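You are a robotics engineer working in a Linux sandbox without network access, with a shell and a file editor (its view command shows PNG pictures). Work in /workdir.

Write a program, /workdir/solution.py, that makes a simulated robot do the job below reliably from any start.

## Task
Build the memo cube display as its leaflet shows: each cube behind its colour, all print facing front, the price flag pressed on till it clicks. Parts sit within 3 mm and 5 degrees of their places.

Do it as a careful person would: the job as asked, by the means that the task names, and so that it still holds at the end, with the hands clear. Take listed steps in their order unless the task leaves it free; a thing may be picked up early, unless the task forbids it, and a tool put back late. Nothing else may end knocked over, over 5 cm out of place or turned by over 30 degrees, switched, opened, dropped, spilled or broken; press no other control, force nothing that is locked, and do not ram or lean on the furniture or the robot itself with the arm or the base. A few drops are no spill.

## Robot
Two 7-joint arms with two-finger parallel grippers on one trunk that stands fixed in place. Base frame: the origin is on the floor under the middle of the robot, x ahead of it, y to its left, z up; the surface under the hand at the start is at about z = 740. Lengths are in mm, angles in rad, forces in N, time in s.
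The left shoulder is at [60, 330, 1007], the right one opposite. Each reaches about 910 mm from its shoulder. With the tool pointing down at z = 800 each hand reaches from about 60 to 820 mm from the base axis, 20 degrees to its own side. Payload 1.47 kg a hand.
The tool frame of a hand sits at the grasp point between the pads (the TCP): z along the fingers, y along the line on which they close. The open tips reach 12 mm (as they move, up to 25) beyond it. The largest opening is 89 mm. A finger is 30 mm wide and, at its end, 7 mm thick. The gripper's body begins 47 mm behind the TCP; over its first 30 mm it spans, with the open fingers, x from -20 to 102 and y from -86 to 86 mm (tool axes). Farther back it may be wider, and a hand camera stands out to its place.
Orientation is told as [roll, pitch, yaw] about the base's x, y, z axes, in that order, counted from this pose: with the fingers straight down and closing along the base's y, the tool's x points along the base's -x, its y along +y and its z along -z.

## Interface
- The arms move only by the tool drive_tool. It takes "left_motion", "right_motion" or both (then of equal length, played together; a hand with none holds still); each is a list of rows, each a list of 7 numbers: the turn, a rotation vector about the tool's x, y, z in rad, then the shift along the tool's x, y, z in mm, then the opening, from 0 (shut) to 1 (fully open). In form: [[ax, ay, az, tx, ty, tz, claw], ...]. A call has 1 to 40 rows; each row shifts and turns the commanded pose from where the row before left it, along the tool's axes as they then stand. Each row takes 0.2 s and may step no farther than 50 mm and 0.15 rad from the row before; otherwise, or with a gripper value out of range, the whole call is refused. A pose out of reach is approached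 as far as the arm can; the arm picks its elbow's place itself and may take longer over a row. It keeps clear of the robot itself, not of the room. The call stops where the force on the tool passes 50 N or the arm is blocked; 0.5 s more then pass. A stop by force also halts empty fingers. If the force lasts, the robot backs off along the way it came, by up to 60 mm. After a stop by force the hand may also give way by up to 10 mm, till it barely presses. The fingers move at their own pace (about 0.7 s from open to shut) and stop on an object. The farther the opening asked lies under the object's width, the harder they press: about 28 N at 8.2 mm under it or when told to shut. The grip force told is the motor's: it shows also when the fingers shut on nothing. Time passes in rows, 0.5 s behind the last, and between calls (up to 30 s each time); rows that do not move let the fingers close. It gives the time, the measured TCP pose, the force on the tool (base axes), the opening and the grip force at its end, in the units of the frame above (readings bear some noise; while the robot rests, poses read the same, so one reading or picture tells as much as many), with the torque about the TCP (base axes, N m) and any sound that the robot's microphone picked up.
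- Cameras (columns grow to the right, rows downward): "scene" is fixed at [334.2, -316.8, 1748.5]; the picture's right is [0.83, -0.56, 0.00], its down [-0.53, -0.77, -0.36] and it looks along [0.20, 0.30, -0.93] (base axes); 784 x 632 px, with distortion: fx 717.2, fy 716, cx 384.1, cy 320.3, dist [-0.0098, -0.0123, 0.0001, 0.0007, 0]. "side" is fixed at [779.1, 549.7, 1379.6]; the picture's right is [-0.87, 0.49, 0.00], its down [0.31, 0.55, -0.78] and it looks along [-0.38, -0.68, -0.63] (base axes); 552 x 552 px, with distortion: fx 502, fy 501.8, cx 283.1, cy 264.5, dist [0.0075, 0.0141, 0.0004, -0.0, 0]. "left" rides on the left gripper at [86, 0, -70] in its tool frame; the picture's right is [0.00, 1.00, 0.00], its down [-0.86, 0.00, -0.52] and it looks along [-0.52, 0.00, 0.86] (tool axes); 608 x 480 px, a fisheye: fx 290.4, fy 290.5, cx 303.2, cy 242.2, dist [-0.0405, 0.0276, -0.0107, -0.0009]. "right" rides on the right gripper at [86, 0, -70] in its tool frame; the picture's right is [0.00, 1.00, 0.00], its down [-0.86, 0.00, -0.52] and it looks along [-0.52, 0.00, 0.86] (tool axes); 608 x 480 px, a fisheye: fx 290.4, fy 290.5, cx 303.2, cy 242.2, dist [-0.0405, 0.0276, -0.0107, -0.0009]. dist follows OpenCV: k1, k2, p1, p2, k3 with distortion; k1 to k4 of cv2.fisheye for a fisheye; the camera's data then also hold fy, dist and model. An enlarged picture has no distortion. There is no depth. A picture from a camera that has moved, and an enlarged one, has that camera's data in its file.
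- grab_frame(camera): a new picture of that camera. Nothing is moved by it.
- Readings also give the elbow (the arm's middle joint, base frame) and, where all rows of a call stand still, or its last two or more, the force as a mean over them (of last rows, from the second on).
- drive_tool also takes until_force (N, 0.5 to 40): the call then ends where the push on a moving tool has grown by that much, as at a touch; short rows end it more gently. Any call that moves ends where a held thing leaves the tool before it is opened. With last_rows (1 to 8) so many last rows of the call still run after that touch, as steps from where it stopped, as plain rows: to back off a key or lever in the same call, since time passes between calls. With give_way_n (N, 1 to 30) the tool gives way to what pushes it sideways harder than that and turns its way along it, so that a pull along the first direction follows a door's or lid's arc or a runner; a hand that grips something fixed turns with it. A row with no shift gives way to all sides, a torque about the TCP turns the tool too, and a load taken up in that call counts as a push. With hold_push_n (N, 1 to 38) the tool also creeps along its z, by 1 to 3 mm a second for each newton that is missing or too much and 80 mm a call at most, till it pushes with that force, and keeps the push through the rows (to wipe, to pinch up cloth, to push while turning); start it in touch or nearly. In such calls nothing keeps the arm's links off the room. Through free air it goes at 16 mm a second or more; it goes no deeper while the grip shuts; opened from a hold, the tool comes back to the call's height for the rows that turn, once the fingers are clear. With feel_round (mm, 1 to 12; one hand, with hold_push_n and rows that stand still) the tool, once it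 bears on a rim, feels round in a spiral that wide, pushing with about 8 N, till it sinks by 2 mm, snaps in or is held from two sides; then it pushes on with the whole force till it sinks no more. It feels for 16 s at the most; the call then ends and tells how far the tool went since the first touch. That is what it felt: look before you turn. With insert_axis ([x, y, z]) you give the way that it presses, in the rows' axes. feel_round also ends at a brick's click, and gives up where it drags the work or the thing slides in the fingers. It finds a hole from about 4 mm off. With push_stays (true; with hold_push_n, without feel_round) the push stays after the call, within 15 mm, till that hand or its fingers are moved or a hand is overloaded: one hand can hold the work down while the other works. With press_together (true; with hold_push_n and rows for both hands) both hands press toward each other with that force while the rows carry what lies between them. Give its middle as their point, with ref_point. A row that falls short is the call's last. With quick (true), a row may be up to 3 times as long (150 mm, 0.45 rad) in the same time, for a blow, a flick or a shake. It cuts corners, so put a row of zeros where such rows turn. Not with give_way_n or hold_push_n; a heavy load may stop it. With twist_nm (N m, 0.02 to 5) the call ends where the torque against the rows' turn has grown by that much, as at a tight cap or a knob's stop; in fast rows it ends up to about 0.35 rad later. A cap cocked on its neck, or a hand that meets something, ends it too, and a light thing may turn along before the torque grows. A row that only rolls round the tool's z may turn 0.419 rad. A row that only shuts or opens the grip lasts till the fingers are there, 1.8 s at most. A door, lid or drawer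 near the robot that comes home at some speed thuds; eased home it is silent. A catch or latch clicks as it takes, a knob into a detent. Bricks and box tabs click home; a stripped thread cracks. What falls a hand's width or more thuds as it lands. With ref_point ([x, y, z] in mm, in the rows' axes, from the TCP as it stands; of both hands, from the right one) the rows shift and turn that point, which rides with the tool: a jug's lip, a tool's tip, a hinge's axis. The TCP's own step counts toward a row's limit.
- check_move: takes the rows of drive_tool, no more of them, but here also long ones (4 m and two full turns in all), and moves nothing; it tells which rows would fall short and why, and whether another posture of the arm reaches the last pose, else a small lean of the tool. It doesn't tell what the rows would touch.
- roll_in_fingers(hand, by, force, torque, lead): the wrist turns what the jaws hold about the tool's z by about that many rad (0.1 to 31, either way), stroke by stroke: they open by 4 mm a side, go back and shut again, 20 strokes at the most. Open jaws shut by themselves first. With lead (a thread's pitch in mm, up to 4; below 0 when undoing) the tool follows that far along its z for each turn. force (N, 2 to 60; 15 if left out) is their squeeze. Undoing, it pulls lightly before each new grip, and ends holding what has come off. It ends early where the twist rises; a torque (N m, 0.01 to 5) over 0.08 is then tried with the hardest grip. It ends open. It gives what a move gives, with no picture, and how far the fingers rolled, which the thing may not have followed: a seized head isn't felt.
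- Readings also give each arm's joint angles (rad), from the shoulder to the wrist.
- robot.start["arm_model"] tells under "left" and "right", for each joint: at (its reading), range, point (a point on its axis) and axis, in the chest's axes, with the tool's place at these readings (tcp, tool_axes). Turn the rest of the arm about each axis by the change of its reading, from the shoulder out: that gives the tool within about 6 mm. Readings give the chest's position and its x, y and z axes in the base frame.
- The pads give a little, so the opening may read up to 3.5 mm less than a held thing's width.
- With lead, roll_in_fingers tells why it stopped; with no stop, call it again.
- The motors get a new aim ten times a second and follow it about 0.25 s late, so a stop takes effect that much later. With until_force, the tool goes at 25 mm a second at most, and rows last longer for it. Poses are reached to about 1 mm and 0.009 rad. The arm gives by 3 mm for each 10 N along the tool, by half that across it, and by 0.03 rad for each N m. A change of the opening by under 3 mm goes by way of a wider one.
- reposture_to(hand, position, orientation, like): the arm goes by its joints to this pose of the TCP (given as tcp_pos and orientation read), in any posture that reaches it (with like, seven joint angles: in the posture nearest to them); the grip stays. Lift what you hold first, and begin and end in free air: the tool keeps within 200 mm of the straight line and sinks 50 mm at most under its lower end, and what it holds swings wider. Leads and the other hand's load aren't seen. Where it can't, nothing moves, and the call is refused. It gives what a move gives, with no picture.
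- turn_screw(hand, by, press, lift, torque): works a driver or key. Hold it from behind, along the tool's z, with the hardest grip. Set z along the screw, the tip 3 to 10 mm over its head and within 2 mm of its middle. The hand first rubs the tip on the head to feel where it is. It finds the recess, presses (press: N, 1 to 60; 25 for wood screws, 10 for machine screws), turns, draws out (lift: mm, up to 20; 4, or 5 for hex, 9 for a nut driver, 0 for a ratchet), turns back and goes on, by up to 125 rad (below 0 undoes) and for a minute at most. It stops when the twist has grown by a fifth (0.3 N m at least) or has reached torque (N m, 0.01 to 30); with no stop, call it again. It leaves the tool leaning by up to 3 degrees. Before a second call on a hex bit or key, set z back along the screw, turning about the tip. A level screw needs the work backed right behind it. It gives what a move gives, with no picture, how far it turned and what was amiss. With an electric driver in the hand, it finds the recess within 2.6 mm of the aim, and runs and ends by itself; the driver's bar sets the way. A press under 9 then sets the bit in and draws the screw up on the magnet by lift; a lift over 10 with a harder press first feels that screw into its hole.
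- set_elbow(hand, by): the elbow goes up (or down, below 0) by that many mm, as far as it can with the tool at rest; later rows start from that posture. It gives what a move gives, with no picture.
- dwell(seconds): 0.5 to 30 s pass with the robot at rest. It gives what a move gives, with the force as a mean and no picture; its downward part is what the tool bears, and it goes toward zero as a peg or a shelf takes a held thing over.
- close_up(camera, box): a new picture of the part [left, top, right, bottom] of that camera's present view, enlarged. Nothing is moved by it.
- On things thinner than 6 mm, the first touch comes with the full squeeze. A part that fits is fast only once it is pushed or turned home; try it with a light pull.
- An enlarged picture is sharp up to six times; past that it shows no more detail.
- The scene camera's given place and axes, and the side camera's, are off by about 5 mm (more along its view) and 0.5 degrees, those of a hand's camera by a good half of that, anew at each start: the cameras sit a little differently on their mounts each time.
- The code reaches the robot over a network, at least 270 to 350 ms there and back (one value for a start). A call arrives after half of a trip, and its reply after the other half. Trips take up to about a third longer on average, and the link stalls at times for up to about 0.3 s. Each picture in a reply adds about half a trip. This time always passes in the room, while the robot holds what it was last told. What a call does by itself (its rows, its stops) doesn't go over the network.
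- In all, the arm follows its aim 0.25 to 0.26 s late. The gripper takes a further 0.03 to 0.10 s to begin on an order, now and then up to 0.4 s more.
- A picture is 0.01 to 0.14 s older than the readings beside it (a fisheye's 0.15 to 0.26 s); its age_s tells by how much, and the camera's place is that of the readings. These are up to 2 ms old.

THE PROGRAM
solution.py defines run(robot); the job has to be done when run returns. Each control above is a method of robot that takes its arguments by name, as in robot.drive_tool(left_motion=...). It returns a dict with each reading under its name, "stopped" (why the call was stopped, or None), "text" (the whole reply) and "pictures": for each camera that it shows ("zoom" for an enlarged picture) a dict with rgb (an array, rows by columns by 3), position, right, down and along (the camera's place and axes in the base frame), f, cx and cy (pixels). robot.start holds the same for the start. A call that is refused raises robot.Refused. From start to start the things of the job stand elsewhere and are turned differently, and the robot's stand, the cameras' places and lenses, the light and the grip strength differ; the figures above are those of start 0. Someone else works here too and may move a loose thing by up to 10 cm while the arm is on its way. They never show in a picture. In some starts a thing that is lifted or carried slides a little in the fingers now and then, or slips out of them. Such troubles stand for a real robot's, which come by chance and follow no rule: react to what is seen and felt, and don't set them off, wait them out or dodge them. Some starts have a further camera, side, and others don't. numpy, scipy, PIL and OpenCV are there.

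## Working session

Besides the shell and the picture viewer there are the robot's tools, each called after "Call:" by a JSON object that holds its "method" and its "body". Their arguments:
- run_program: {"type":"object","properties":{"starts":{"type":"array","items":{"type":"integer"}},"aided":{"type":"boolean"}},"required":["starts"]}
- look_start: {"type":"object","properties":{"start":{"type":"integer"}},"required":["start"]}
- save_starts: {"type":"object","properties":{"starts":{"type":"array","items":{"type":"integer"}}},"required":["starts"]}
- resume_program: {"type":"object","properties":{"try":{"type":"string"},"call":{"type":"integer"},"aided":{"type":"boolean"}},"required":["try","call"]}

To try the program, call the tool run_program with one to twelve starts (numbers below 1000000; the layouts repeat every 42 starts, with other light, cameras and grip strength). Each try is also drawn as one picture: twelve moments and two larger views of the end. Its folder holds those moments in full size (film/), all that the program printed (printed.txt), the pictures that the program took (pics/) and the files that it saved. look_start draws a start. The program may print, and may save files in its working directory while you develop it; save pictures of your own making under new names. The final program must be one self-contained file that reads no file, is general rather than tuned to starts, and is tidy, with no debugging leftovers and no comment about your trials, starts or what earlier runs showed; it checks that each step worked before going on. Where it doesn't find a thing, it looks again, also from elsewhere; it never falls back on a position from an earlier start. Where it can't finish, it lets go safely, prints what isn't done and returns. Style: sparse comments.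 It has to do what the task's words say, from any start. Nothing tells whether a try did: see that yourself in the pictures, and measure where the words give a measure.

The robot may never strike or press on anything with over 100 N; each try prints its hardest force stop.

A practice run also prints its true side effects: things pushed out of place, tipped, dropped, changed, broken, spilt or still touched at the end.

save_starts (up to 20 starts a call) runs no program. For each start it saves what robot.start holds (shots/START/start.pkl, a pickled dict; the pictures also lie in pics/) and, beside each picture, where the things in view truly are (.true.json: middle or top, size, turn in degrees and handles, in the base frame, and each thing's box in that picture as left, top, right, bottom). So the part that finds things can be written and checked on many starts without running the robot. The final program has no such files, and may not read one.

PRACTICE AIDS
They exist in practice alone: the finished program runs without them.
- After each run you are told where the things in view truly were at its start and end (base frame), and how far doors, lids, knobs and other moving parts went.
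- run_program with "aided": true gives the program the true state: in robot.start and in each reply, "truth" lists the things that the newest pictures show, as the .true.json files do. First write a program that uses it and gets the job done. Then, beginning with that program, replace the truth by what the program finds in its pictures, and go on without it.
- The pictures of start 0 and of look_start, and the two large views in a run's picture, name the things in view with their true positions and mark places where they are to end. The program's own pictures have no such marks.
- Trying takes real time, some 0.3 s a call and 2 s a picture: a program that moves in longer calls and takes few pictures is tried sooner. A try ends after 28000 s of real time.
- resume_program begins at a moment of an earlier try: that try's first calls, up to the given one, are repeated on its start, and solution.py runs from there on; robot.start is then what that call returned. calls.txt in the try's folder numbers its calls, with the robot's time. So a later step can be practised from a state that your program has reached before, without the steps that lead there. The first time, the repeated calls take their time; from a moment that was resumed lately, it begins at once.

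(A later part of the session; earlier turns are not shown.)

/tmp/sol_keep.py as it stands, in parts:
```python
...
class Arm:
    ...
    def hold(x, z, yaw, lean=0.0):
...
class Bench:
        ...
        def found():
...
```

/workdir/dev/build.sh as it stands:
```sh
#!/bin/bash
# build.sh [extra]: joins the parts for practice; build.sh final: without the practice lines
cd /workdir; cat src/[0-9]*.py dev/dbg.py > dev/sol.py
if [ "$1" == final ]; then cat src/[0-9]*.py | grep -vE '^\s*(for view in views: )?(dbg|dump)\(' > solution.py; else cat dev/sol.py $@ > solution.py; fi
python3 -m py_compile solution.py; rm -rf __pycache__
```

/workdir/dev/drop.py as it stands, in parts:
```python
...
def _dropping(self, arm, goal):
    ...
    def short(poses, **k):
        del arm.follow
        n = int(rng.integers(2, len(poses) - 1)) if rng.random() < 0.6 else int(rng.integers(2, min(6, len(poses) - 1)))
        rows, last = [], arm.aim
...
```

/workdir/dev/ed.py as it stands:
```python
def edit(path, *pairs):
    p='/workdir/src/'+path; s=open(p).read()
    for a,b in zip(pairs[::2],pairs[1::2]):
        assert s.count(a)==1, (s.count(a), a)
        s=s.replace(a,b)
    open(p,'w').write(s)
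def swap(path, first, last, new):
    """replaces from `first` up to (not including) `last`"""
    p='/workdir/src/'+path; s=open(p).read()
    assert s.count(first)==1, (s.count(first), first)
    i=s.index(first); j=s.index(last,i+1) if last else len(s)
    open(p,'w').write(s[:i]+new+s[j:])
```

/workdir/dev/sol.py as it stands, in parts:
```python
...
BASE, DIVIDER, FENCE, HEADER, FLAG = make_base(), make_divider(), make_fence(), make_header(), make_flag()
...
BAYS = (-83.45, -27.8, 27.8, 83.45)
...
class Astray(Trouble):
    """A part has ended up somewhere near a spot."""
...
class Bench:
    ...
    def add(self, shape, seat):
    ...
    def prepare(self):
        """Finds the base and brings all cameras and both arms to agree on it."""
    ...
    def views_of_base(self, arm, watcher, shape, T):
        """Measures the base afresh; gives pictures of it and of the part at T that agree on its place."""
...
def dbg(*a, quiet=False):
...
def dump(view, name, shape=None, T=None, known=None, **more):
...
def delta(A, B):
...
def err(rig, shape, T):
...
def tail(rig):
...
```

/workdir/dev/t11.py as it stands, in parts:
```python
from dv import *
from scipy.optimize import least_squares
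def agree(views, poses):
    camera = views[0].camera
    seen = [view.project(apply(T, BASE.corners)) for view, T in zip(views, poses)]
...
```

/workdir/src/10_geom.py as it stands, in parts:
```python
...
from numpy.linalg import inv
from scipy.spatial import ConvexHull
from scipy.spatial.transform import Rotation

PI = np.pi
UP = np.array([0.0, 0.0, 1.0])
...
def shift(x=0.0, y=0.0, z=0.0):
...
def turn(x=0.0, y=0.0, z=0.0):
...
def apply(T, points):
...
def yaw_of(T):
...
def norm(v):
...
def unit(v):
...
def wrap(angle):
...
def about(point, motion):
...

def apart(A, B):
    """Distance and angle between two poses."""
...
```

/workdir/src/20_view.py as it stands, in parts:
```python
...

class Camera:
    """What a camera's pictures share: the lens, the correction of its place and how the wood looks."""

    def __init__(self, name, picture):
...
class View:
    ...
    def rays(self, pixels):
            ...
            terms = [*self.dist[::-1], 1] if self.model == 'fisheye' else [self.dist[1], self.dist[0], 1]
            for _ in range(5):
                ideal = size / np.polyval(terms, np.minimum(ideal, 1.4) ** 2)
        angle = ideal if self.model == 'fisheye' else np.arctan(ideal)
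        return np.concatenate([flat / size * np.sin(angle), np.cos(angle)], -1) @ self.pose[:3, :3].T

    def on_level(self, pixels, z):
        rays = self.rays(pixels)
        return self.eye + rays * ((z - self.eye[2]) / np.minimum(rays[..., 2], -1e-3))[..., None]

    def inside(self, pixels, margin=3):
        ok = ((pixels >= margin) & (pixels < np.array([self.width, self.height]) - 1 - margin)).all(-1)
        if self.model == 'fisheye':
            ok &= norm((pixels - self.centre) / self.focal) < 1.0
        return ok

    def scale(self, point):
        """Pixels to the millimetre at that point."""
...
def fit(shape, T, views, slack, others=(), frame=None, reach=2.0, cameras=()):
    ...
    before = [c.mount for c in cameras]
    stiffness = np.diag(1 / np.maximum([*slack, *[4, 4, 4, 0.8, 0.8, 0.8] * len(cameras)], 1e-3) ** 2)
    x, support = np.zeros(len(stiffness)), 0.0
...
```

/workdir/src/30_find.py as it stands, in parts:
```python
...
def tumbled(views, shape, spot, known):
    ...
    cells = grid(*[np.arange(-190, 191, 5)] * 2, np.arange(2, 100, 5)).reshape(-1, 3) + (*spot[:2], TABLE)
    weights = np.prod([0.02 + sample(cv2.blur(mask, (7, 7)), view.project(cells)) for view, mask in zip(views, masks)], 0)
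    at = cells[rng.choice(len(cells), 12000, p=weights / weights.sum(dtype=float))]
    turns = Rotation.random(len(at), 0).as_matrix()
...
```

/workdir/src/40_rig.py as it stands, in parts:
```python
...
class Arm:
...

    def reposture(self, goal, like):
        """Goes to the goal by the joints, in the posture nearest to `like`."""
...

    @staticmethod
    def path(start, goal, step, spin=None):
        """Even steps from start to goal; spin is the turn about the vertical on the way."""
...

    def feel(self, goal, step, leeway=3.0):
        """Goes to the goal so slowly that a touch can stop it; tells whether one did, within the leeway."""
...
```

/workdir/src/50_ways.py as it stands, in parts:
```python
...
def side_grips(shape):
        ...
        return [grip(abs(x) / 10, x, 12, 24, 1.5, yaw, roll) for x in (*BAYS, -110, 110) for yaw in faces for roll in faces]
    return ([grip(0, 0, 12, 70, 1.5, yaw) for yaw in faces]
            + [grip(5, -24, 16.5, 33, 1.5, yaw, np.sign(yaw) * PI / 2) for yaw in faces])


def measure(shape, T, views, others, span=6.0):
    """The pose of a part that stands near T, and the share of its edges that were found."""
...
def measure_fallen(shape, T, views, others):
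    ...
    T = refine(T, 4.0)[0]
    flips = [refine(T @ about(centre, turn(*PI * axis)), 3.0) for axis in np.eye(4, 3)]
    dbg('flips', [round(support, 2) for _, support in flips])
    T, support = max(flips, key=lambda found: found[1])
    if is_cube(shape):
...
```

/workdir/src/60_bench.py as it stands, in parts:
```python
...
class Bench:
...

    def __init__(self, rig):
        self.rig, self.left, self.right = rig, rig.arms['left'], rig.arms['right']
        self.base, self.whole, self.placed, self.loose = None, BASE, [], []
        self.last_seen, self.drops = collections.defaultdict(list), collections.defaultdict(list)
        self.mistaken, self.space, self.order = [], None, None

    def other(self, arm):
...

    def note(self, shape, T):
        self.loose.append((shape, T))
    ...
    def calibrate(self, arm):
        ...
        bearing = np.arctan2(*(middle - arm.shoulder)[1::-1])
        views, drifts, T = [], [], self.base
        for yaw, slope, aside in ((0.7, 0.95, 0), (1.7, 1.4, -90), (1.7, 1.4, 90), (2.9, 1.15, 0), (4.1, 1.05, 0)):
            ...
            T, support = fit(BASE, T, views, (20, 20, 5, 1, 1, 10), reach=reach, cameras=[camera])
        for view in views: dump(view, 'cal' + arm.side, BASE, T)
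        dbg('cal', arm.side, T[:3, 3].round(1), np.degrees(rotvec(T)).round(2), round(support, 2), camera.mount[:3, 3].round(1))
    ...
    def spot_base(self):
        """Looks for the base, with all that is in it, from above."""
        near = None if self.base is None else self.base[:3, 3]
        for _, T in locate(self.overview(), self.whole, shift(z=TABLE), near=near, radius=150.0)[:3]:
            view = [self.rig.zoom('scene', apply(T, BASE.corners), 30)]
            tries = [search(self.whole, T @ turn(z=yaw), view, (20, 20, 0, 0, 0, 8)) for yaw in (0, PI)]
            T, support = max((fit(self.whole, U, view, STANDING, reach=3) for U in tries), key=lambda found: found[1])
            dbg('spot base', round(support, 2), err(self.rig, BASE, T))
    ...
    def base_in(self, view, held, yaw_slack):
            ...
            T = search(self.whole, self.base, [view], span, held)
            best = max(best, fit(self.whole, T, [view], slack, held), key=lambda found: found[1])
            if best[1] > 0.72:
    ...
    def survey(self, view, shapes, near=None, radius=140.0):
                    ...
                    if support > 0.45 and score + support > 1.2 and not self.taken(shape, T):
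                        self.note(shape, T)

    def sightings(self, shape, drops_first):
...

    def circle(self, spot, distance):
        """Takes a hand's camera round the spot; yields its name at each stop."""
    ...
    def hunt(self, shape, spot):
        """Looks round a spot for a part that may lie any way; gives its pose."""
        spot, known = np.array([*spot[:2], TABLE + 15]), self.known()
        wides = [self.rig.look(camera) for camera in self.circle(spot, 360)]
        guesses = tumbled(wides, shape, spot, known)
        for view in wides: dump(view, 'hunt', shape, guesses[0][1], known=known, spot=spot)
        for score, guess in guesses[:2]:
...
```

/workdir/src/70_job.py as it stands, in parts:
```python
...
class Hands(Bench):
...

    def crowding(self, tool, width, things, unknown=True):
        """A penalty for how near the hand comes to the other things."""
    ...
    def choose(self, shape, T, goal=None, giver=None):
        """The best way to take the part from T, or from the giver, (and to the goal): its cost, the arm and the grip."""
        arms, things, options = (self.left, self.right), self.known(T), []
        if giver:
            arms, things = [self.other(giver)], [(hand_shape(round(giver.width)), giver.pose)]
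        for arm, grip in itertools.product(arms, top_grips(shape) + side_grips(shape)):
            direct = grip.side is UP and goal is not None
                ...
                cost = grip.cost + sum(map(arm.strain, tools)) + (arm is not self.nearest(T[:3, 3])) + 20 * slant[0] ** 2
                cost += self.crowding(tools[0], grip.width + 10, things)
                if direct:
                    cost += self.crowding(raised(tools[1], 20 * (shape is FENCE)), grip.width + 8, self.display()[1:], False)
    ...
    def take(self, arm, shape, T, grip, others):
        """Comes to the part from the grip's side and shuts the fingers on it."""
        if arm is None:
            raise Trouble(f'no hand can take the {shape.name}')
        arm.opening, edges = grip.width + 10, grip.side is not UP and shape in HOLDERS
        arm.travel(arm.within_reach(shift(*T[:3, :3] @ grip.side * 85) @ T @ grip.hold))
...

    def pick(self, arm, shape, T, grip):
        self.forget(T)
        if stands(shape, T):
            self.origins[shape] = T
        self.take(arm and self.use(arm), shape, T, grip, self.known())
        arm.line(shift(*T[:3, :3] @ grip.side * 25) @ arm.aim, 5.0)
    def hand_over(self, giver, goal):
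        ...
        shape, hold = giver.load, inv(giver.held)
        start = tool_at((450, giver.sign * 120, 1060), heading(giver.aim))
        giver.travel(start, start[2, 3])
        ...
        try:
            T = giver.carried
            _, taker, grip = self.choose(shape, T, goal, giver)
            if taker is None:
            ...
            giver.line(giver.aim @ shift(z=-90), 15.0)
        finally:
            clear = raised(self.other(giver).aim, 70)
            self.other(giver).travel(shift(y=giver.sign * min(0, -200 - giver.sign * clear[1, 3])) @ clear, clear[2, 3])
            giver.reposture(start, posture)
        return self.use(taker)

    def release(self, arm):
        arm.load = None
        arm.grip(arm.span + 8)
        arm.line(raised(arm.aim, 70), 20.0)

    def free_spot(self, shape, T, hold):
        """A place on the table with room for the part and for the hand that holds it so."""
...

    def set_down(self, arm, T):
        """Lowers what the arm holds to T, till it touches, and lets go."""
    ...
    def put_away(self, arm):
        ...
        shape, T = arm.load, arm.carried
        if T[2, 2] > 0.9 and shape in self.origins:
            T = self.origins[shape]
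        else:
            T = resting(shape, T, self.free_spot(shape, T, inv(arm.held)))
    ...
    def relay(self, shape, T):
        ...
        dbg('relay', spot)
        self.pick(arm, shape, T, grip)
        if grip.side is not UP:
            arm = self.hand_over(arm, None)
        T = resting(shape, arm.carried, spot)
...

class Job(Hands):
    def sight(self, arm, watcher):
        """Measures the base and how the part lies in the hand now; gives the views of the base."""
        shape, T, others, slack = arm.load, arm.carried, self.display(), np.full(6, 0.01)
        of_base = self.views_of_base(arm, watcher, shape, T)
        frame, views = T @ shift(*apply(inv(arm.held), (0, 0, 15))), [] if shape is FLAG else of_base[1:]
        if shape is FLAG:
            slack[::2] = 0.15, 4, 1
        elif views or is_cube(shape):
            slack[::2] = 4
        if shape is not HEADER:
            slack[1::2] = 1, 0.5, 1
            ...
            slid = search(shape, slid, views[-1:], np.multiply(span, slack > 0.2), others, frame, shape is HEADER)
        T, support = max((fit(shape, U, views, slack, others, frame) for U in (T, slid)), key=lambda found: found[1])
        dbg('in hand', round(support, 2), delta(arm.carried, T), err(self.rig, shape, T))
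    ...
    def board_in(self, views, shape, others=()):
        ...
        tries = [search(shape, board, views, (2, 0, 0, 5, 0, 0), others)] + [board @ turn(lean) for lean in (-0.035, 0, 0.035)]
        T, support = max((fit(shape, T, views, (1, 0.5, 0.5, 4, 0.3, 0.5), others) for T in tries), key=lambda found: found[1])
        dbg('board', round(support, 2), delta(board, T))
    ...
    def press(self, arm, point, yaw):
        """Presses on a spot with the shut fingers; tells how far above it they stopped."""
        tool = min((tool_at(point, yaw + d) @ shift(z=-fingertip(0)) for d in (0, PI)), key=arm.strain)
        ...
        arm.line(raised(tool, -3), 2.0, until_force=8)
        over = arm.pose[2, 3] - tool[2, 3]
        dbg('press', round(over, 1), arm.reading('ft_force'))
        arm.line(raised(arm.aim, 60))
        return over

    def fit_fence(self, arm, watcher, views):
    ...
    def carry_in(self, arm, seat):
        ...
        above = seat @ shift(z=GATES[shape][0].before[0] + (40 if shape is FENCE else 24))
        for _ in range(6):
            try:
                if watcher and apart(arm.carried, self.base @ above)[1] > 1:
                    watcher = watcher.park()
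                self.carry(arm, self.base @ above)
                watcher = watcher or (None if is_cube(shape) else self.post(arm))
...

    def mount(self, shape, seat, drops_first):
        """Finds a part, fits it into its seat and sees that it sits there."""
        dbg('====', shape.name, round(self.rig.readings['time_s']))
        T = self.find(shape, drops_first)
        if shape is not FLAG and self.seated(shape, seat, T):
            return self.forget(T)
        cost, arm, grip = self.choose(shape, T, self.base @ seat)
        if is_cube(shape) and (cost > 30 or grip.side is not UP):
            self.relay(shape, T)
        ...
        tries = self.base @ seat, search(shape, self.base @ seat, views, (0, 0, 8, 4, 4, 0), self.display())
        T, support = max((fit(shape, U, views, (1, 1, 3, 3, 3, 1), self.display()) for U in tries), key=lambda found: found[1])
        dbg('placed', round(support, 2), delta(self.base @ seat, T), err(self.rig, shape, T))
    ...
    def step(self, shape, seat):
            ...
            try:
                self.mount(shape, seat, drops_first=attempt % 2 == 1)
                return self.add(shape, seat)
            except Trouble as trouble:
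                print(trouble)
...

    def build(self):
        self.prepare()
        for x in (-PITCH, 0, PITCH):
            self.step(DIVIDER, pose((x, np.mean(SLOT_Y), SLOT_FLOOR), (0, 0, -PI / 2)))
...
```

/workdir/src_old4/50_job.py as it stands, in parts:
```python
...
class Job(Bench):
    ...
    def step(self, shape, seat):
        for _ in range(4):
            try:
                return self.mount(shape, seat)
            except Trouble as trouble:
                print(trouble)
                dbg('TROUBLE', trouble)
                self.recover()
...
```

View /workdir/out/a.png

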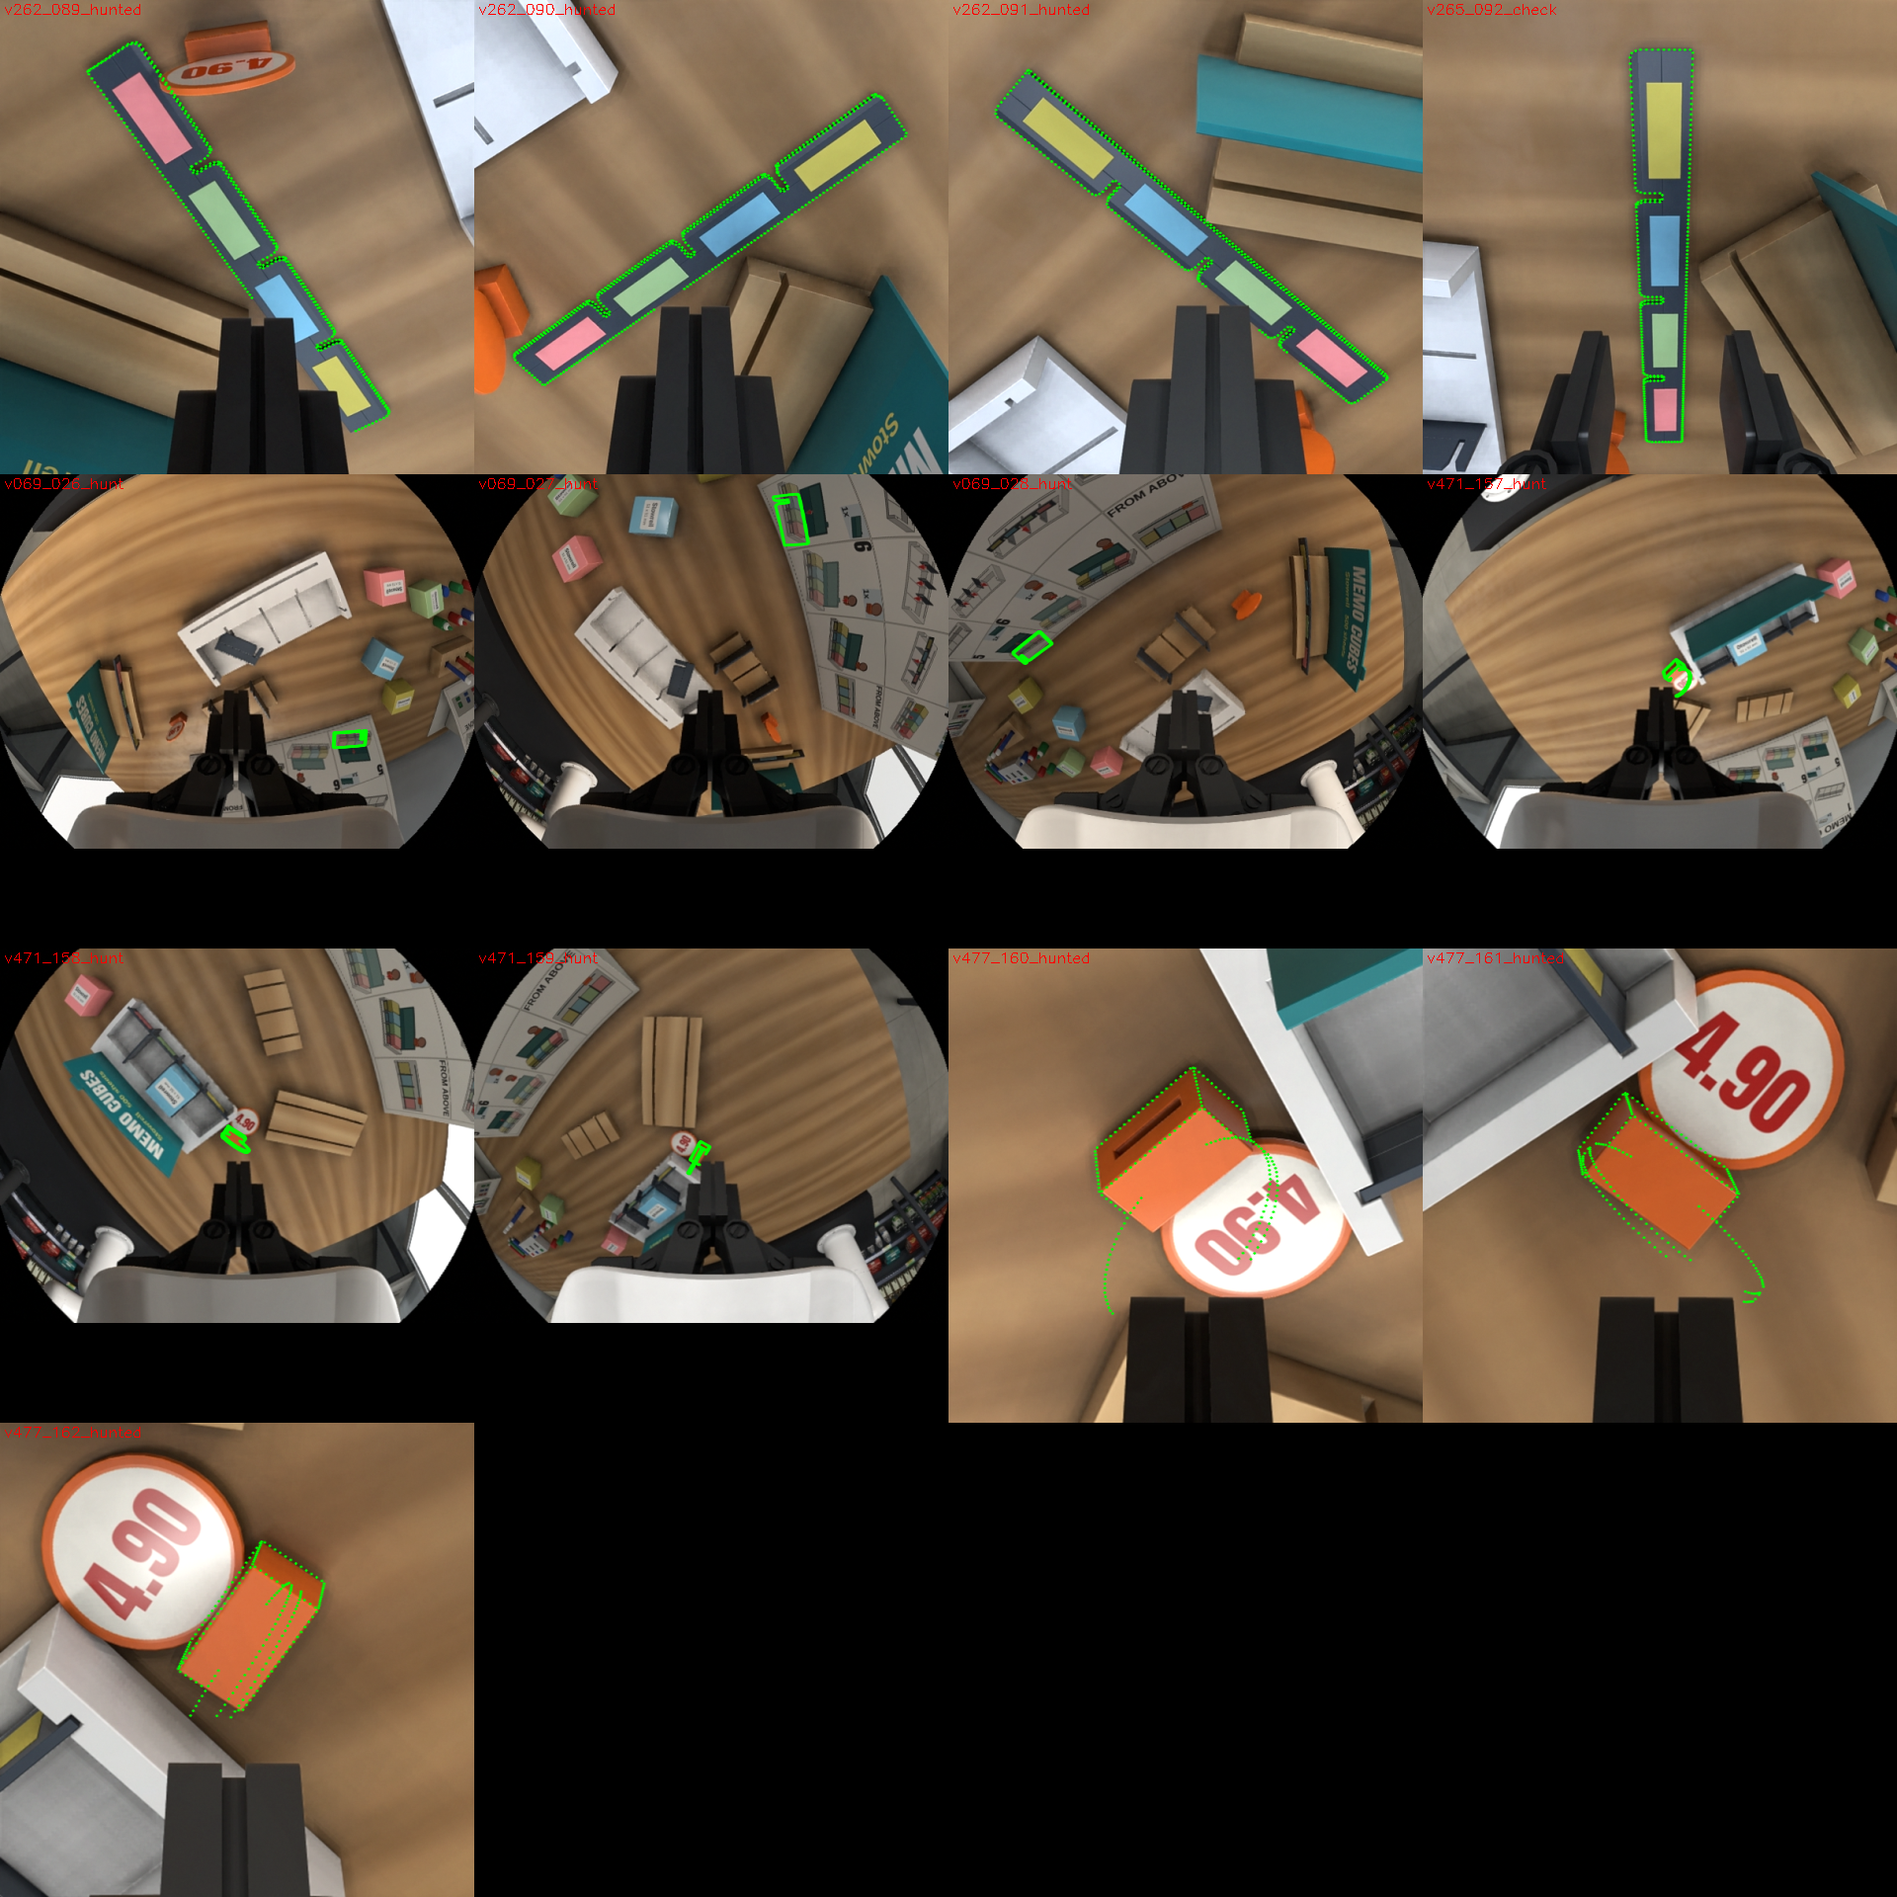

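```bash
cd /workdir && rm -rf src_old5 && cp -r src src_old5 && cd dev && cat > e1.py <<'EOF'
from ed import *
edit('10_geom.py', 'from scipy.spatial import ConvexHull\n', 'from scipy.optimize import least_squares\nfrom scipy.spatial import ConvexHull\n')
edit('10_geom.py', '''def apart(A, B):''', '''def best_fit(fits):
    """Of these pairs of a pose and its support, the best."""
    return max(fits, key=lambda found: found[1])


def apart(A, B):''')
s=open('../src/20_view.py').read()
s+='''

def remount(shape, poses, views):
    """Sets the mount of the camera that took these views so that the poses found in them are one; gives that pose."""
    seen = [view.project(apply(T, shape.corners)) for view, T in zip(views, poses)]

    def misses(x):
        views[0].camera.mount, corners = nudge(x[6:]), apply(poses[0] @ nudge(x[:6]), shape.corners)
        pixels = np.ravel([view.project(corners) for view in views]) - np.ravel(seen)
        return np.append(pixels / 10, x[6:] / MOUNT_SLACK)

    x = least_squares(misses, np.zeros(12), loss='soft_l1', f_scale=0.2).x
    views[0].camera.mount = nudge(x[6:])
    return poses[0] @ nudge(x[:6])
'''
open('../src/20_view.py','w').write(s)
edit('20_view.py', '*[4, 4, 4, 0.8, 0.8, 0.8] * len(cameras)', '*MOUNT_SLACK * len(cameras)',
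 '''

class Camera:''', '''MOUNT_SLACK = (4, 4, 4, 0.8, 0.8, 0.8)


class Camera:''')
edit('30_find.py', '''    weights = np.prod([0.02 + sample(cv2.blur(mask, (7, 7)), view.project(cells)) for view, mask in zip(views, masks)], 0)
''', '''    weights = np.exp(-(norm(cells - spot) / 130) ** 2)
    for view, mask in zip(views, masks):
        wide = int(4 * shape.radius * view.scale(spot))
        blobs = cv2.blur(mask, (7, 7)) * (1 - cv2.blur(mask, (wide, wide))) ** 2
        weights *= 0.02 + sample(blobs, view.project(cells))
''', 'p=weights / weights.sum(dtype=float)', 'p=weights / weights.sum()')
edit('50_ways.py', '''    flips = [refine(T @ about(centre, turn(*PI * axis)), 3.0) for axis in np.eye(4, 3)]
''', '''    if shape is FLAG:
        flips = [refine(T @ about((0, 0, 9), turn(quarters * PI / 2)), 3.0) for quarters in range(4)]
    else:
        flips = [refine(T @ about(centre, turn(*PI * axis)), 3.0) for axis in np.eye(4, 3)]
''', 'T, support = max(flips, key=lambda found: found[1])', 'T, support = best_fit(flips)')
swap('40_rig.py', '    def reposture(self', '    @staticmethod\n    def path', '')
edit('40_rig.py', '''    def feel(self, goal''', '''    def through(self, stops):
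        """Goes through these poses, which may point any way."""
        legs = [self.path(start, goal, 30.0, 0.0) for start, goal in zip([self.aim, *stops], stops)]
        if not self.follow(sum(legs, []) + stops[-1:]):
            raise Trouble(f'the {self.side} hand could not turn')
        dbg('through', self.side, self.reading('joint angles'), self.reading('elbow'))

    def feel(self, goal''')
swap('60_bench.py', '        views, drifts, T = [], [], self.base', '        for view in views: dump(view, \'cal\'', '''        views, drifts = [], []
        for yaw, slope, aside in ((0.7, 0.95, 0), (1.7, 1.4, -90), (1.7, 1.4, 90), (2.9, 1.15, 0), (4.1, 1.05, 0)):
            tool = arm.watching(middle, bearing + arm.sign * yaw, slope, 290) @ shift(y=aside)
            tool = at_least(shift(x=min(0, middle[0] + 70 - tool[0, 3])) @ tool, HIGH - 15)
            arm.travel(arm.within_reach(tool), HIGH - 15)
            views.append(self.rig.zoom(arm.side, apply(self.base, BASE.corners), 25))
            drifts.append(views[-1].stated[:3, 3] - apply(arm.pose, CAMERA_AT))
        tries = [[fit(BASE, search(BASE, self.base @ turn(z=yaw), [view], (25, 25, 0, 0, 0, 5)), [view],
                      (9, 9, 5, 1, 1, 5), reach=4) for view in views] for yaw in (0, PI)]
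        poses = [T for T, _ in max(tries, key=lambda fits: sum(support for _, support in fits))]
        T = remount(BASE, poses, views)
        for reach in (3, 1.5):
            T, support = fit(BASE, T, views, (20, 20, 5, 1, 1, 10), reach=reach, cameras=[camera])
''')
edit('60_bench.py', '''        self.mistaken, self.space, self.order = [], None, None
''', '''        self.origins, self.mistaken, self.space, self.order = [], [], None, None
''', '''    def note(self, shape, T):''', '''    def holders(self):
        return [block for shape, T in self.loose + self.origins for block in holder(shape, T)]

    def note(self, shape, T):''',
'''        near = None if self.base is None else self.base[:3, 3]
''', '''        near = self.base[:3, 3] if self.placed else None
''',
'T, support = max((fit(self.whole, U, view, STANDING, reach=3) for U in tries), key=lambda found: found[1])',
'T, support = best_fit(fit(self.whole, U, view, STANDING, reach=3) for U in tries)',
'best = max(best, fit(self.whole, T, [view], slack, held), key=lambda found: found[1])',
'best = best_fit([best, fit(self.whole, T, [view], slack, held)])')
swap('60_bench.py', '''        self.note(shape, T)
        for other, U in self.loose[:-1]:''', '    def circle(self', '''        self.review(T[:3, 3], wides, [(shape, T)])
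        self.note(shape, T)
        self.survey(wides[-1], [shape], T[:3, 3], 100.0)
        self.map_space(wides)
        return T

    def review(self, spot, views, others=()):
        """Measures the known parts near the spot afresh, and forgets those that have gone."""
        for shape, T in list(self.loose):
            if norm(T[:2, 3] - spot[:2]) < 130:
                self.forget(T)
                T, support = measure(shape, T, views, [*self.known(), *others])
                dbg('  neighbour', shape.name, round(support, 2), err(self.rig, shape, T))
                if support > 0.4:
                    self.loose.append((shape, T))

    def map_space(self, views):
        self.space = FreeSpace([*views, self.rig.look('scene')], self.known() + self.holders())

''')
edit('60_bench.py', '''        spot, known = np.array([*spot[:2], TABLE + 15]), self.known()
        wides = [self.rig.look(camera) for camera in self.circle(spot, 360)]
        guesses = tumbled(wides, shape, spot, known)
''', '''        spot = np.array([*spot[:2], TABLE + 15])
        wides = [self.rig.look(camera) for camera in self.circle(spot, 360)]
        self.review(spot, wides)
        known = self.known()
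        guesses = tumbled(wides, shape, spot, known)
''')
swap('70_job.py', '    def __init__(self, rig):\n        super()', '    def crowding(', '')
edit('70_job.py', '''        arms, things, options = (self.left, self.right), self.known(T), []
''', '''        arms, things, options = (self.left, self.right), self.known(T), []
        if not stands(shape, T):
            things = things + self.holders()
''', '''                cost += self.crowding(tools[0], grip.width + 10, things)
''', '''                cost += self.crowding(tools[0] @ shift(z=-6 * by_edges(shape, grip)), grip.width + 10, things)
''', '''grip.width + 10, grip.side is not UP and shape in HOLDERS''', '''grip.width + 10, by_edges(shape, grip)''',
'''            self.origins[shape] = T
''', '''            self.origins.append((shape, T))
''')
edit('50_ways.py', '''def measure(shape, T''', '''def by_edges(shape, grip):
    return grip.side is not UP and shape in HOLDERS


def measure(shape, T''')
swap('70_job.py', '''        start = tool_at((450, giver.sign * 120''', '''            T = giver.carried
''', '''        start = tool_at((450, giver.sign * 120, 1060), PI)
        giver.travel(start, start[2, 3])
        stops = [start, shift(450, 0, 1040) @ turn(-giver.sign * PI / 2) @ tool_at((0, 0, 0), PI)]
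        try:
            giver.through(stops[1:])
            upright = turn(z=-giver.sign * PI / 2 - np.arctan2(*hold[1::-1, 2])) @ hold
            joint = giver.reading('joint angles')[6]
            roll = giver.sign * (joint - wrap(joint - giver.sign * yaw_of(inv(stops[1]) @ upright)))
            stops += [stops[1] @ turn(z=roll * share) for share in (0.5, 1)]
            giver.through(stops[2:])
''')
swap('70_job.py', '''        finally:
            clear =''', '    def release(', '''        finally:
            taker = self.other(giver)
            if taker.load:
                taker.line(raised(taker.aim, 70))
                taker.travel(shift(y=taker.sign * 260) @ taker.aim)
            else:
                taker.park()
            giver.through([shift(y=giver.sign * 90) @ T for T in stops[::-1]])
        return self.use(taker)

''')
swap('70_job.py', '    def free_spot(', '    def set_down(', '''    def clearance(self, points, but=None):
        """How far each point lies from the known things and the holders."""
        return np.min([shape.depths(apply(inv(T), points)).min(1) for shape, T in self.known(but) + self.holders()], 0)

    def free_spot(self, shape, T, hold):
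        """A place on the table with room for the part and for the hand that holds it so."""
        spots = grid(range(330, 640, 15), range(-330, 330, 15), [TABLE]).reshape(-1, 3)
        room = np.minimum(FreeSpace([self.rig.look('scene')], []).room(spots), self.clearance(spots + 5 * UP))
        tools = [raised(resting(shape, T, spot) @ hold, 60) for spot in spots]
        reach = np.array([min(arm.spare_reach(tool) for arm in (self.left, self.right)) for tool in tools])
        merit = np.minimum(room, shape.radius + 45) + np.minimum(reach, 30) - norm(spots - self.base[:3, 3]) / 50
        return spots[np.argmax(merit)]

    def drag(self, shape, T):
        """Draws a part into the open with the shut fingertips pressed on it; gives the spot where it should lie."""
        outline, face = apply(T, shape.points[::3]), apply(T, shape.skin[shape.skin_normals @ T[2, :3] > 0.5])

        def hindrance(way):
            swept = np.vstack([outline + way * share + 2 * UP for share in np.linspace(0.1, 1, 10)])
            end = (outline + way) * (1, 1, 0) + (TABLE + 5) * UP
            room = np.minimum(self.clearance(end, T), self.space.room(end))
            return 150 * np.clip(-self.clearance(swept, T), 0, 5).mean() + np.clip(40 - room, 0, 40).mean() + norm(way) / 30

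        way = min((apply(turn(z=yaw), (length, 0, 0)) for yaw in np.arange(24) * PI / 12 for length in (50, 80, 115)),
                  key=hindrance)
        arm, things, options = self.use(self.nearest(face[0])), self.known(T) + self.holders(), []
        for point, yaw in itertools.product(face[::1 + len(face) // 12], np.arange(8) * PI / 4):
            tool = tool_at(point + fingertip(0) * UP, yaw)
            cost = sum(self.crowding(shift(*way * share + 6 * UP) @ tool, 0, things) for share in (0, 0.3, 0.7))
            options.append((cost + arm.strain(tool) + 20 * norm(point - face.mean(0) - unit(way) * 8) / shape.radius, tool))
        cost, tool = min(options, key=lambda option: option[0])
        dbg('drag', way.round(), round(hindrance(way), 1), round(cost, 1), tool[:3, 3].round())
        arm.opening = 0.0
        arm.travel(arm.within_reach(raised(tool, 60)))
        arm.feel(raised(tool, 12), 5.0)
        arm.line(raised(tool, -5), 2.0, until_force=3)
        arm.follow(arm.path(arm.aim, shift(*way) @ arm.aim, 3.0), hold_push_n=5)
        dbg('dragged', arm.pose[:3, 3].round(), arm.reading('ft_force'), tail(self.rig))
        arm.line(raised(arm.aim, 60))
        return face.mean(0) + way

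''')
edit('70_job.py', '''        if T[2, 2] > 0.9 and shape in self.origins:
            T = self.origins[shape]
''', '''        origin = dict(self.origins).get(shape)
        if T[2, 2] > 0.9 and origin is not None:
            T = origin
''', '''class Job(Hands):
''', '''class Job(Hands):
    """Fits the parts into the base."""

    snaps = 0

''',
'T, support = max((fit(shape, U, views, slack, others, frame) for U in (T, slid)), key=lambda found: found[1])',
'T, support = best_fit(fit(shape, U, views, slack, others, frame) for U in (T, slid))',
'T, support = max((fit(shape, T, views, (1, 0.5, 0.5, 4, 0.3, 0.5), others) for T in tries), key=lambda found: found[1])',
'T, support = best_fit(fit(shape, T, views, (1, 0.5, 0.5, 4, 0.3, 0.5), others) for T in tries)',
'T, support = max((fit(shape, U, views, (1, 1, 3, 3, 3, 1), self.display()) for U in tries), key=lambda found: found[1])',
'T, support = best_fit(fit(shape, U, views, (1, 1, 3, 3, 3, 1), self.display()) for U in tries)',
'''        for _ in range(6):
            try:
                if watcher and apart(arm.carried, self.base @ above)[1] > 1:
                    watcher = watcher.park()
''', '''        for _ in range(4):
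            try:
                if watcher and apart(arm.carried, self.base @ above)[1] > 1:
                    watcher.park()
                    watcher = None
''')
swap('70_job.py', '''        T = self.find(shape, drops_first)
        if shape is not FLAG and self.seated''', '''        self.pick(arm, shape, T, grip)
        if grip.side is not UP:
            arm = self.hand_over(arm, self.base @ seat)''', '''        for _ in range(5):
            T = self.find(shape, drops_first)
            if shape is not FLAG and self.seated(shape, seat, T):
                self.forget(T)
                return
            cost, arm, grip = self.choose(shape, T, self.base @ seat)
            if not stands(shape, T) and cost > 60 and self.choose(shape, T)[0] > 60:
                self.drops[shape].append(self.drag(shape, T))
                self.forget(T)
                drops_first = True
            elif is_cube(shape) and (cost > 30 or grip.side is not UP) and not relayed(T):
                self.relay(shape, T)
                drops_first = False
            else:
                break
''')
EOF
python3 e1.py; grep -n "for _ in range(5):" -A32 ../src/70_job.py
```

```text
391:        for _ in range(5):
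392-            T = self.find(shape, drops_first)
393-            if shape is not FLAG and self.seated(shape, seat, T):
394-                self.forget(T)
395-                return
396-            cost, arm, grip = self.choose(shape, T, self.base @ seat)
397-            if not stands(shape, T) and cost > 60 and self.choose(shape, T)[0] > 60:
398-                self.drops[shape].append(self.drag(shape, T))
399-                self.forget(T)
400-                drops_first = True
401-            elif is_cube(shape) and (cost > 30 or grip.side is not UP) and not relayed(T):
402-                self.relay(shape, T)
403-                drops_first = False
404-            else:
405-                break
406-        self.pick(arm, shape, T, grip)
407-        if grip.side is not UP:
408-            arm = self.hand_over(arm, self.base @ seat)
409-        watcher = self.carry_in(arm, seat)
410-        if shape is FLAG:
411-            return self.straighten(arm, watcher)
412-        self.release(arm)
413-        if shape is FENCE:
414-            self.press(arm, apply(self.base @ seat, (BAYS[1], 0, 24)), yaw_of(self.base))
415-        views = self.views_of_base(arm, watcher, shape, self.base @ seat)
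416-        tries = self.base @ seat, search(shape, self.base @ seat, views, (0, 0, 8, 4, 4, 0), self.display())
417-        T, support = best_fit(fit(shape, U, views, (1, 1, 3, 3, 3, 1), self.display()) for U in tries)
418-        dbg('placed', round(support, 2), delta(self.base @ seat, T), err(self.rig, shape, T))
419-        for view in views: dump(view, 'after', shape, T)
420-        if support < 0.5 or not self.seated(shape, seat, T):
421-            raise Astray(f'the {shape.name} does not sit right', apply(T, shape.middle))
422-
423-    def read_fence(self):
```

```bash
cd /workdir/dev && cat > e2.py <<'EOF'
from ed import *
swap('70_job.py', '    def drag(self', '    def set_down(', '''    def way_out(self, shape, T):
        """The shift along the table that brings a part into the open, if there is one."""
        outline, options = apply(T, shape.points[::3]), []
        for yaw, length in itertools.product(np.arange(24) * PI / 12, (50, 80, 115)):
            way = apply(turn(z=yaw), (length, 0, 0))
            swept = np.vstack([outline + way * share + 2 * UP for share in np.linspace(0.1, 1, 10)])
            end = (outline + way) * (1, 1, 0) + (TABLE + 5) * UP
            room = np.minimum(self.clearance(end, T), self.space.room(end))
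            options.append((300 * np.clip(-self.clearance(swept, T), 0, 5).mean() + np.clip(40 - room, 0, 40).mean()
                            + length / 30, way))
        cost, way = min(options, key=lambda option: option[0])
        dbg('way out', round(cost, 1), way.round())
        return way if cost < 30 else None

    def drag(self, shape, T, way):
        """Draws a part along, with the shut fingertips pressed on it."""
        self.forget(T)
        face = apply(T, shape.skin[shape.skin_normals @ T[2, :3] > 0.5])
        arm, things, options = self.use(self.nearest(face[0])), self.known() + self.holders(), []
        for point, yaw in itertools.product(face[::1 + len(face) // 12], np.arange(8) * PI / 4):
            tool = tool_at(point + fingertip(0) * UP, yaw)
            cost = sum(self.crowding(shift(*way * share + 6 * UP) @ tool, 0, things) for share in (0, 0.3, 0.7))
            aside = norm(point - face.mean(0) - 8 * unit(way)) / shape.radius
            options.append((cost + arm.strain(tool) + 20 * aside, tool))
        cost, tool = min(options, key=lambda option: option[0])
        dbg('drag', round(cost, 1), tool[:3, 3].round())
        self.drops[shape].append(face.mean(0) + way / 2)
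        arm.opening = 0.0
        arm.travel(arm.within_reach(raised(tool, 60)))
        arm.feel(raised(tool, 15), 5.0)
        arm.line(raised(tool, -5), 2.0, until_force=3)
        arm.follow(arm.path(arm.aim, shift(*way) @ arm.aim, 3.0), hold_push_n=5)
        dbg('dragged', arm.pose[:3, 3].round(), arm.reading('ft_force'), tail(self.rig))
        arm.line(raised(arm.aim, 60))

''')
edit('70_job.py', '''        if arm is None:
            raise Trouble(f'no hand can take the {shape.name}')
        arm.opening, edges''', '''        arm.opening, edges''',
'''    def pick(self, arm, shape, T, grip):
        self.forget(T)
''', '''    def pick(self, arm, shape, T, grip):
        if arm is None:
            raise Trouble(f'no hand can take the {shape.name}')
        self.forget(T)
''', 'self.take(arm and self.use(arm), shape', 'self.take(self.use(arm), shape')
swap('70_job.py', '    def mount(self', '    def read_fence(', '''    def fetch(self, shape, seat, drops_first):
        """Finds a part and gets it upright into a hand; gives that hand, or None if the part is in its seat."""
        for attempt in range(6):
            T = self.find(shape, drops_first)
            if shape is not FLAG and self.seated(shape, seat, T):
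                self.forget(T)
                return None
            cost, arm, grip = self.choose(shape, T, self.base @ seat)
            limit = 200 if stands(shape, T) else 60
            cramped = cost > limit and not holder(shape, T) and self.choose(shape, T)[0] > limit
            way = self.way_out(shape, T) if cramped else None
            drops_first = way is not None
            if way is not None:
                self.drag(shape, T, way)
            elif is_cube(shape) and (cost > 30 + 60 * attempt or grip.side is not UP):
                self.relay(shape, T)
            else:
                self.pick(arm, shape, T, grip)
                return arm if grip.side is UP else self.hand_over(arm, self.base @ seat)
        raise Trouble(f'the {shape.name} could not be taken')

    def mount(self, arm, seat):
        """Fits the held part into its seat and sees that it sits there."""
        shape = arm.load
        watcher = self.carry_in(arm, seat)
        if shape is FLAG:
            self.straighten(arm, watcher)
            return
        self.release(arm)
        if shape is FENCE:
            self.press(arm, apply(self.base @ seat, (BAYS[1], 0, 24)), yaw_of(self.base))
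        views = self.views_of_base(arm, watcher, shape, self.base @ seat)
        tries = self.base @ seat, search(shape, self.base @ seat, views, (0, 0, 8, 4, 4, 0), self.display())
        T, support = best_fit(fit(shape, U, views, (1, 1, 3, 3, 3, 1), self.display()) for U in tries)
        dbg('placed', round(support, 2), delta(self.base @ seat, T), err(self.rig, shape, T))
        for view in views: dump(view, 'after', shape, T)
        if support < 0.5 or not self.seated(shape, seat, T):
            raise Astray(f'the {shape.name} does not sit right', apply(T, shape.middle))

''')
edit('70_job.py', '''                self.mount(shape, seat, drops_first=attempt % 2 == 1)
                return self.add(shape, seat)
''', '''                dbg('====', shape.name, round(self.rig.readings['time_s']))
                if arm := self.fetch(shape, seat, drops_first=attempt % 2 == 1):
                    self.mount(arm, seat)
                self.add(shape, seat)
                return
''', '''        """Presses on a spot with the shut fingers; tells how far above it they stopped."""''', '''        """Presses on a spot with the shut fingers."""''',
'''        over = arm.pose[2, 3] - tool[2, 3]
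        dbg('press', round(over, 1), arm.reading('ft_force'))
        arm.line(raised(arm.aim, 60))
        return over
''', '''        dbg('press', round(arm.pose[2, 3] - tool[2, 3], 1), arm.reading('ft_force'))
        arm.line(raised(arm.aim, 60))
''', '''    def build(self):
        self.prepare()
''', '''    def begin(self):
        for _ in range(4):
            try:
                return self.prepare()
            except Trouble as trouble:
                print(trouble)
                self.recover()
        raise Trouble('the base is not to be found')

    def build(self):
        self.begin()
''')
edit('50_ways.py', '''    return ([grip(0, 0, 12, 70, 1.5, yaw) for yaw in faces]
            + [grip(5, -24, 16.5, 33, 1.5, yaw, np.sign(yaw) * PI / 2) for yaw in faces])''',
'''    return ([grip(0, 0, 12, 70, 1.5, yaw) for yaw in faces]
            + [grip(5, -24, 16.5, 33, 1.5, yaw, roll) for yaw in faces for roll in faces])''')
s=open('drop.py').read()
s=s.replace('''            self.mount(shape, seat, drops_first=attempt % 2 == 1)
''','''            dbg('====', shape.name, round(self.rig.readings['time_s']))
            if arm := self.fetch(shape, seat, drops_first=attempt % 2 == 1):
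                self.mount(arm, seat)
''').replace("rng.random() < 0.6 else int(rng.integers(2, min(6,", "rng.random() < 0.35 else int(rng.integers(1, min(7,").replace('    self.prepare()','    self.begin()')
open('drop.py','w').write(s)
EOF
python3 e2.py; cd ..; dev/build.sh dev/drop.py; sed -n '/def hand_over/,/def release/p' src/70_job.py; cat dev/t10.py | head -40
```

```text
    def hand_over(self, giver, goal):
        """Turns upright what one hand holds from the side and takes it from above with the other; gives that hand."""
        shape, hold = giver.load, inv(giver.held)
        start = tool_at((450, giver.sign * 120, 1060), PI)
        giver.travel(start, start[2, 3])
        stops = [start, shift(450, 0, 1040) @ turn(-giver.sign * PI / 2) @ tool_at((0, 0, 0), PI)]
        try:
            giver.through(stops[1:])
            upright = turn(z=-giver.sign * PI / 2 - np.arctan2(*hold[1::-1, 2])) @ hold
            joint = giver.reading('joint angles')[6]
            roll = giver.sign * (joint - wrap(joint - giver.sign * yaw_of(inv(stops[1]) @ upright)))
            stops += [stops[1] @ turn(z=roll * share) for share in (0.5, 1)]
            giver.through(stops[2:])
            T = giver.carried
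            _, taker, grip = self.choose(shape, T, goal, giver)
            if taker is None:
                raise Trouble(f'the {shape.name} cannot be handed over')
            views, taker.opening = [], 0.0
            for aside in (130, 0):
                taker.travel(shift(0, -giver.sign * aside, 85) @ T @ grip.hold)
                views.append(self.rig.zoom(taker.side, apply(T, shape.corners), 20))
            frame = T @ shift(*apply(hold, (0, 0, 20)))
            for span in ((8, 8, 8, 0, 0, 0), (0, 0, 0, 15, 8, 8), (4, 4, 4, 0, 0, 0)):
                T = search(shape, T, views, span, frame=frame)
            T, support = fit(shape, T, views, (3, 3, 3, 4, 4, 4), frame=frame)
            dbg('shown', round(support, 2), delta(giver.carried, T), err(self.rig, shape, T))
            for view in views: dump(view, 'shown', shape, T)
            self.take(taker, shape, T, grip, [])
            giver.load = None
            giver.grip(giver.span + 12)
            giver.line(giver.aim @ shift(z=-90), 15.0)
        finally:
            taker = self.other(giver)
            if taker.load:
                taker.line(raised(taker.aim, 70))
                taker.travel(shift(y=taker.sign * 260) @ taker.aim)
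            else:
                taker.park()
            giver.through([shift(y=giver.sign * 90) @ T for T in stops[::-1]])
        return self.use(taker)

    def release(self, arm):
from dv import *
import sol
# the fallen divider of start 11, in the saved sweep views
fs=sorted(glob.glob('/workdir/runs/019_start11/v*sweep.pkl'))
vs=[ld(f) for f in fs]; spot=np.array([560,-130,755.])
vs=sorted(vs[:10],key=lambda v:norm(v.eye[:2]+(60,0)-spot[:2]))
print([v.eye.round() for v in vs])
vs=[vs[0],vs[2],vs[3]]
t=time.time(); g=tumbled(vs,DIVIDER,spot,[(BASE,pose((439,-108,740),(0,0,np.radians(-18))))]); print(time.time()-t)
for s,T in g[:4]: print(round(s,2),apply(T,DIVIDER.middle),T[2,:3])
T,s=measure_fallen(DIVIDER,g[0][1],vs,[]); print(s,apply(T,DIVIDER.middle),T[2,:3])
tile([draw(v,[(DIVIDER,T)]) for v in vs],3,'/workdir/out/a.png')
```

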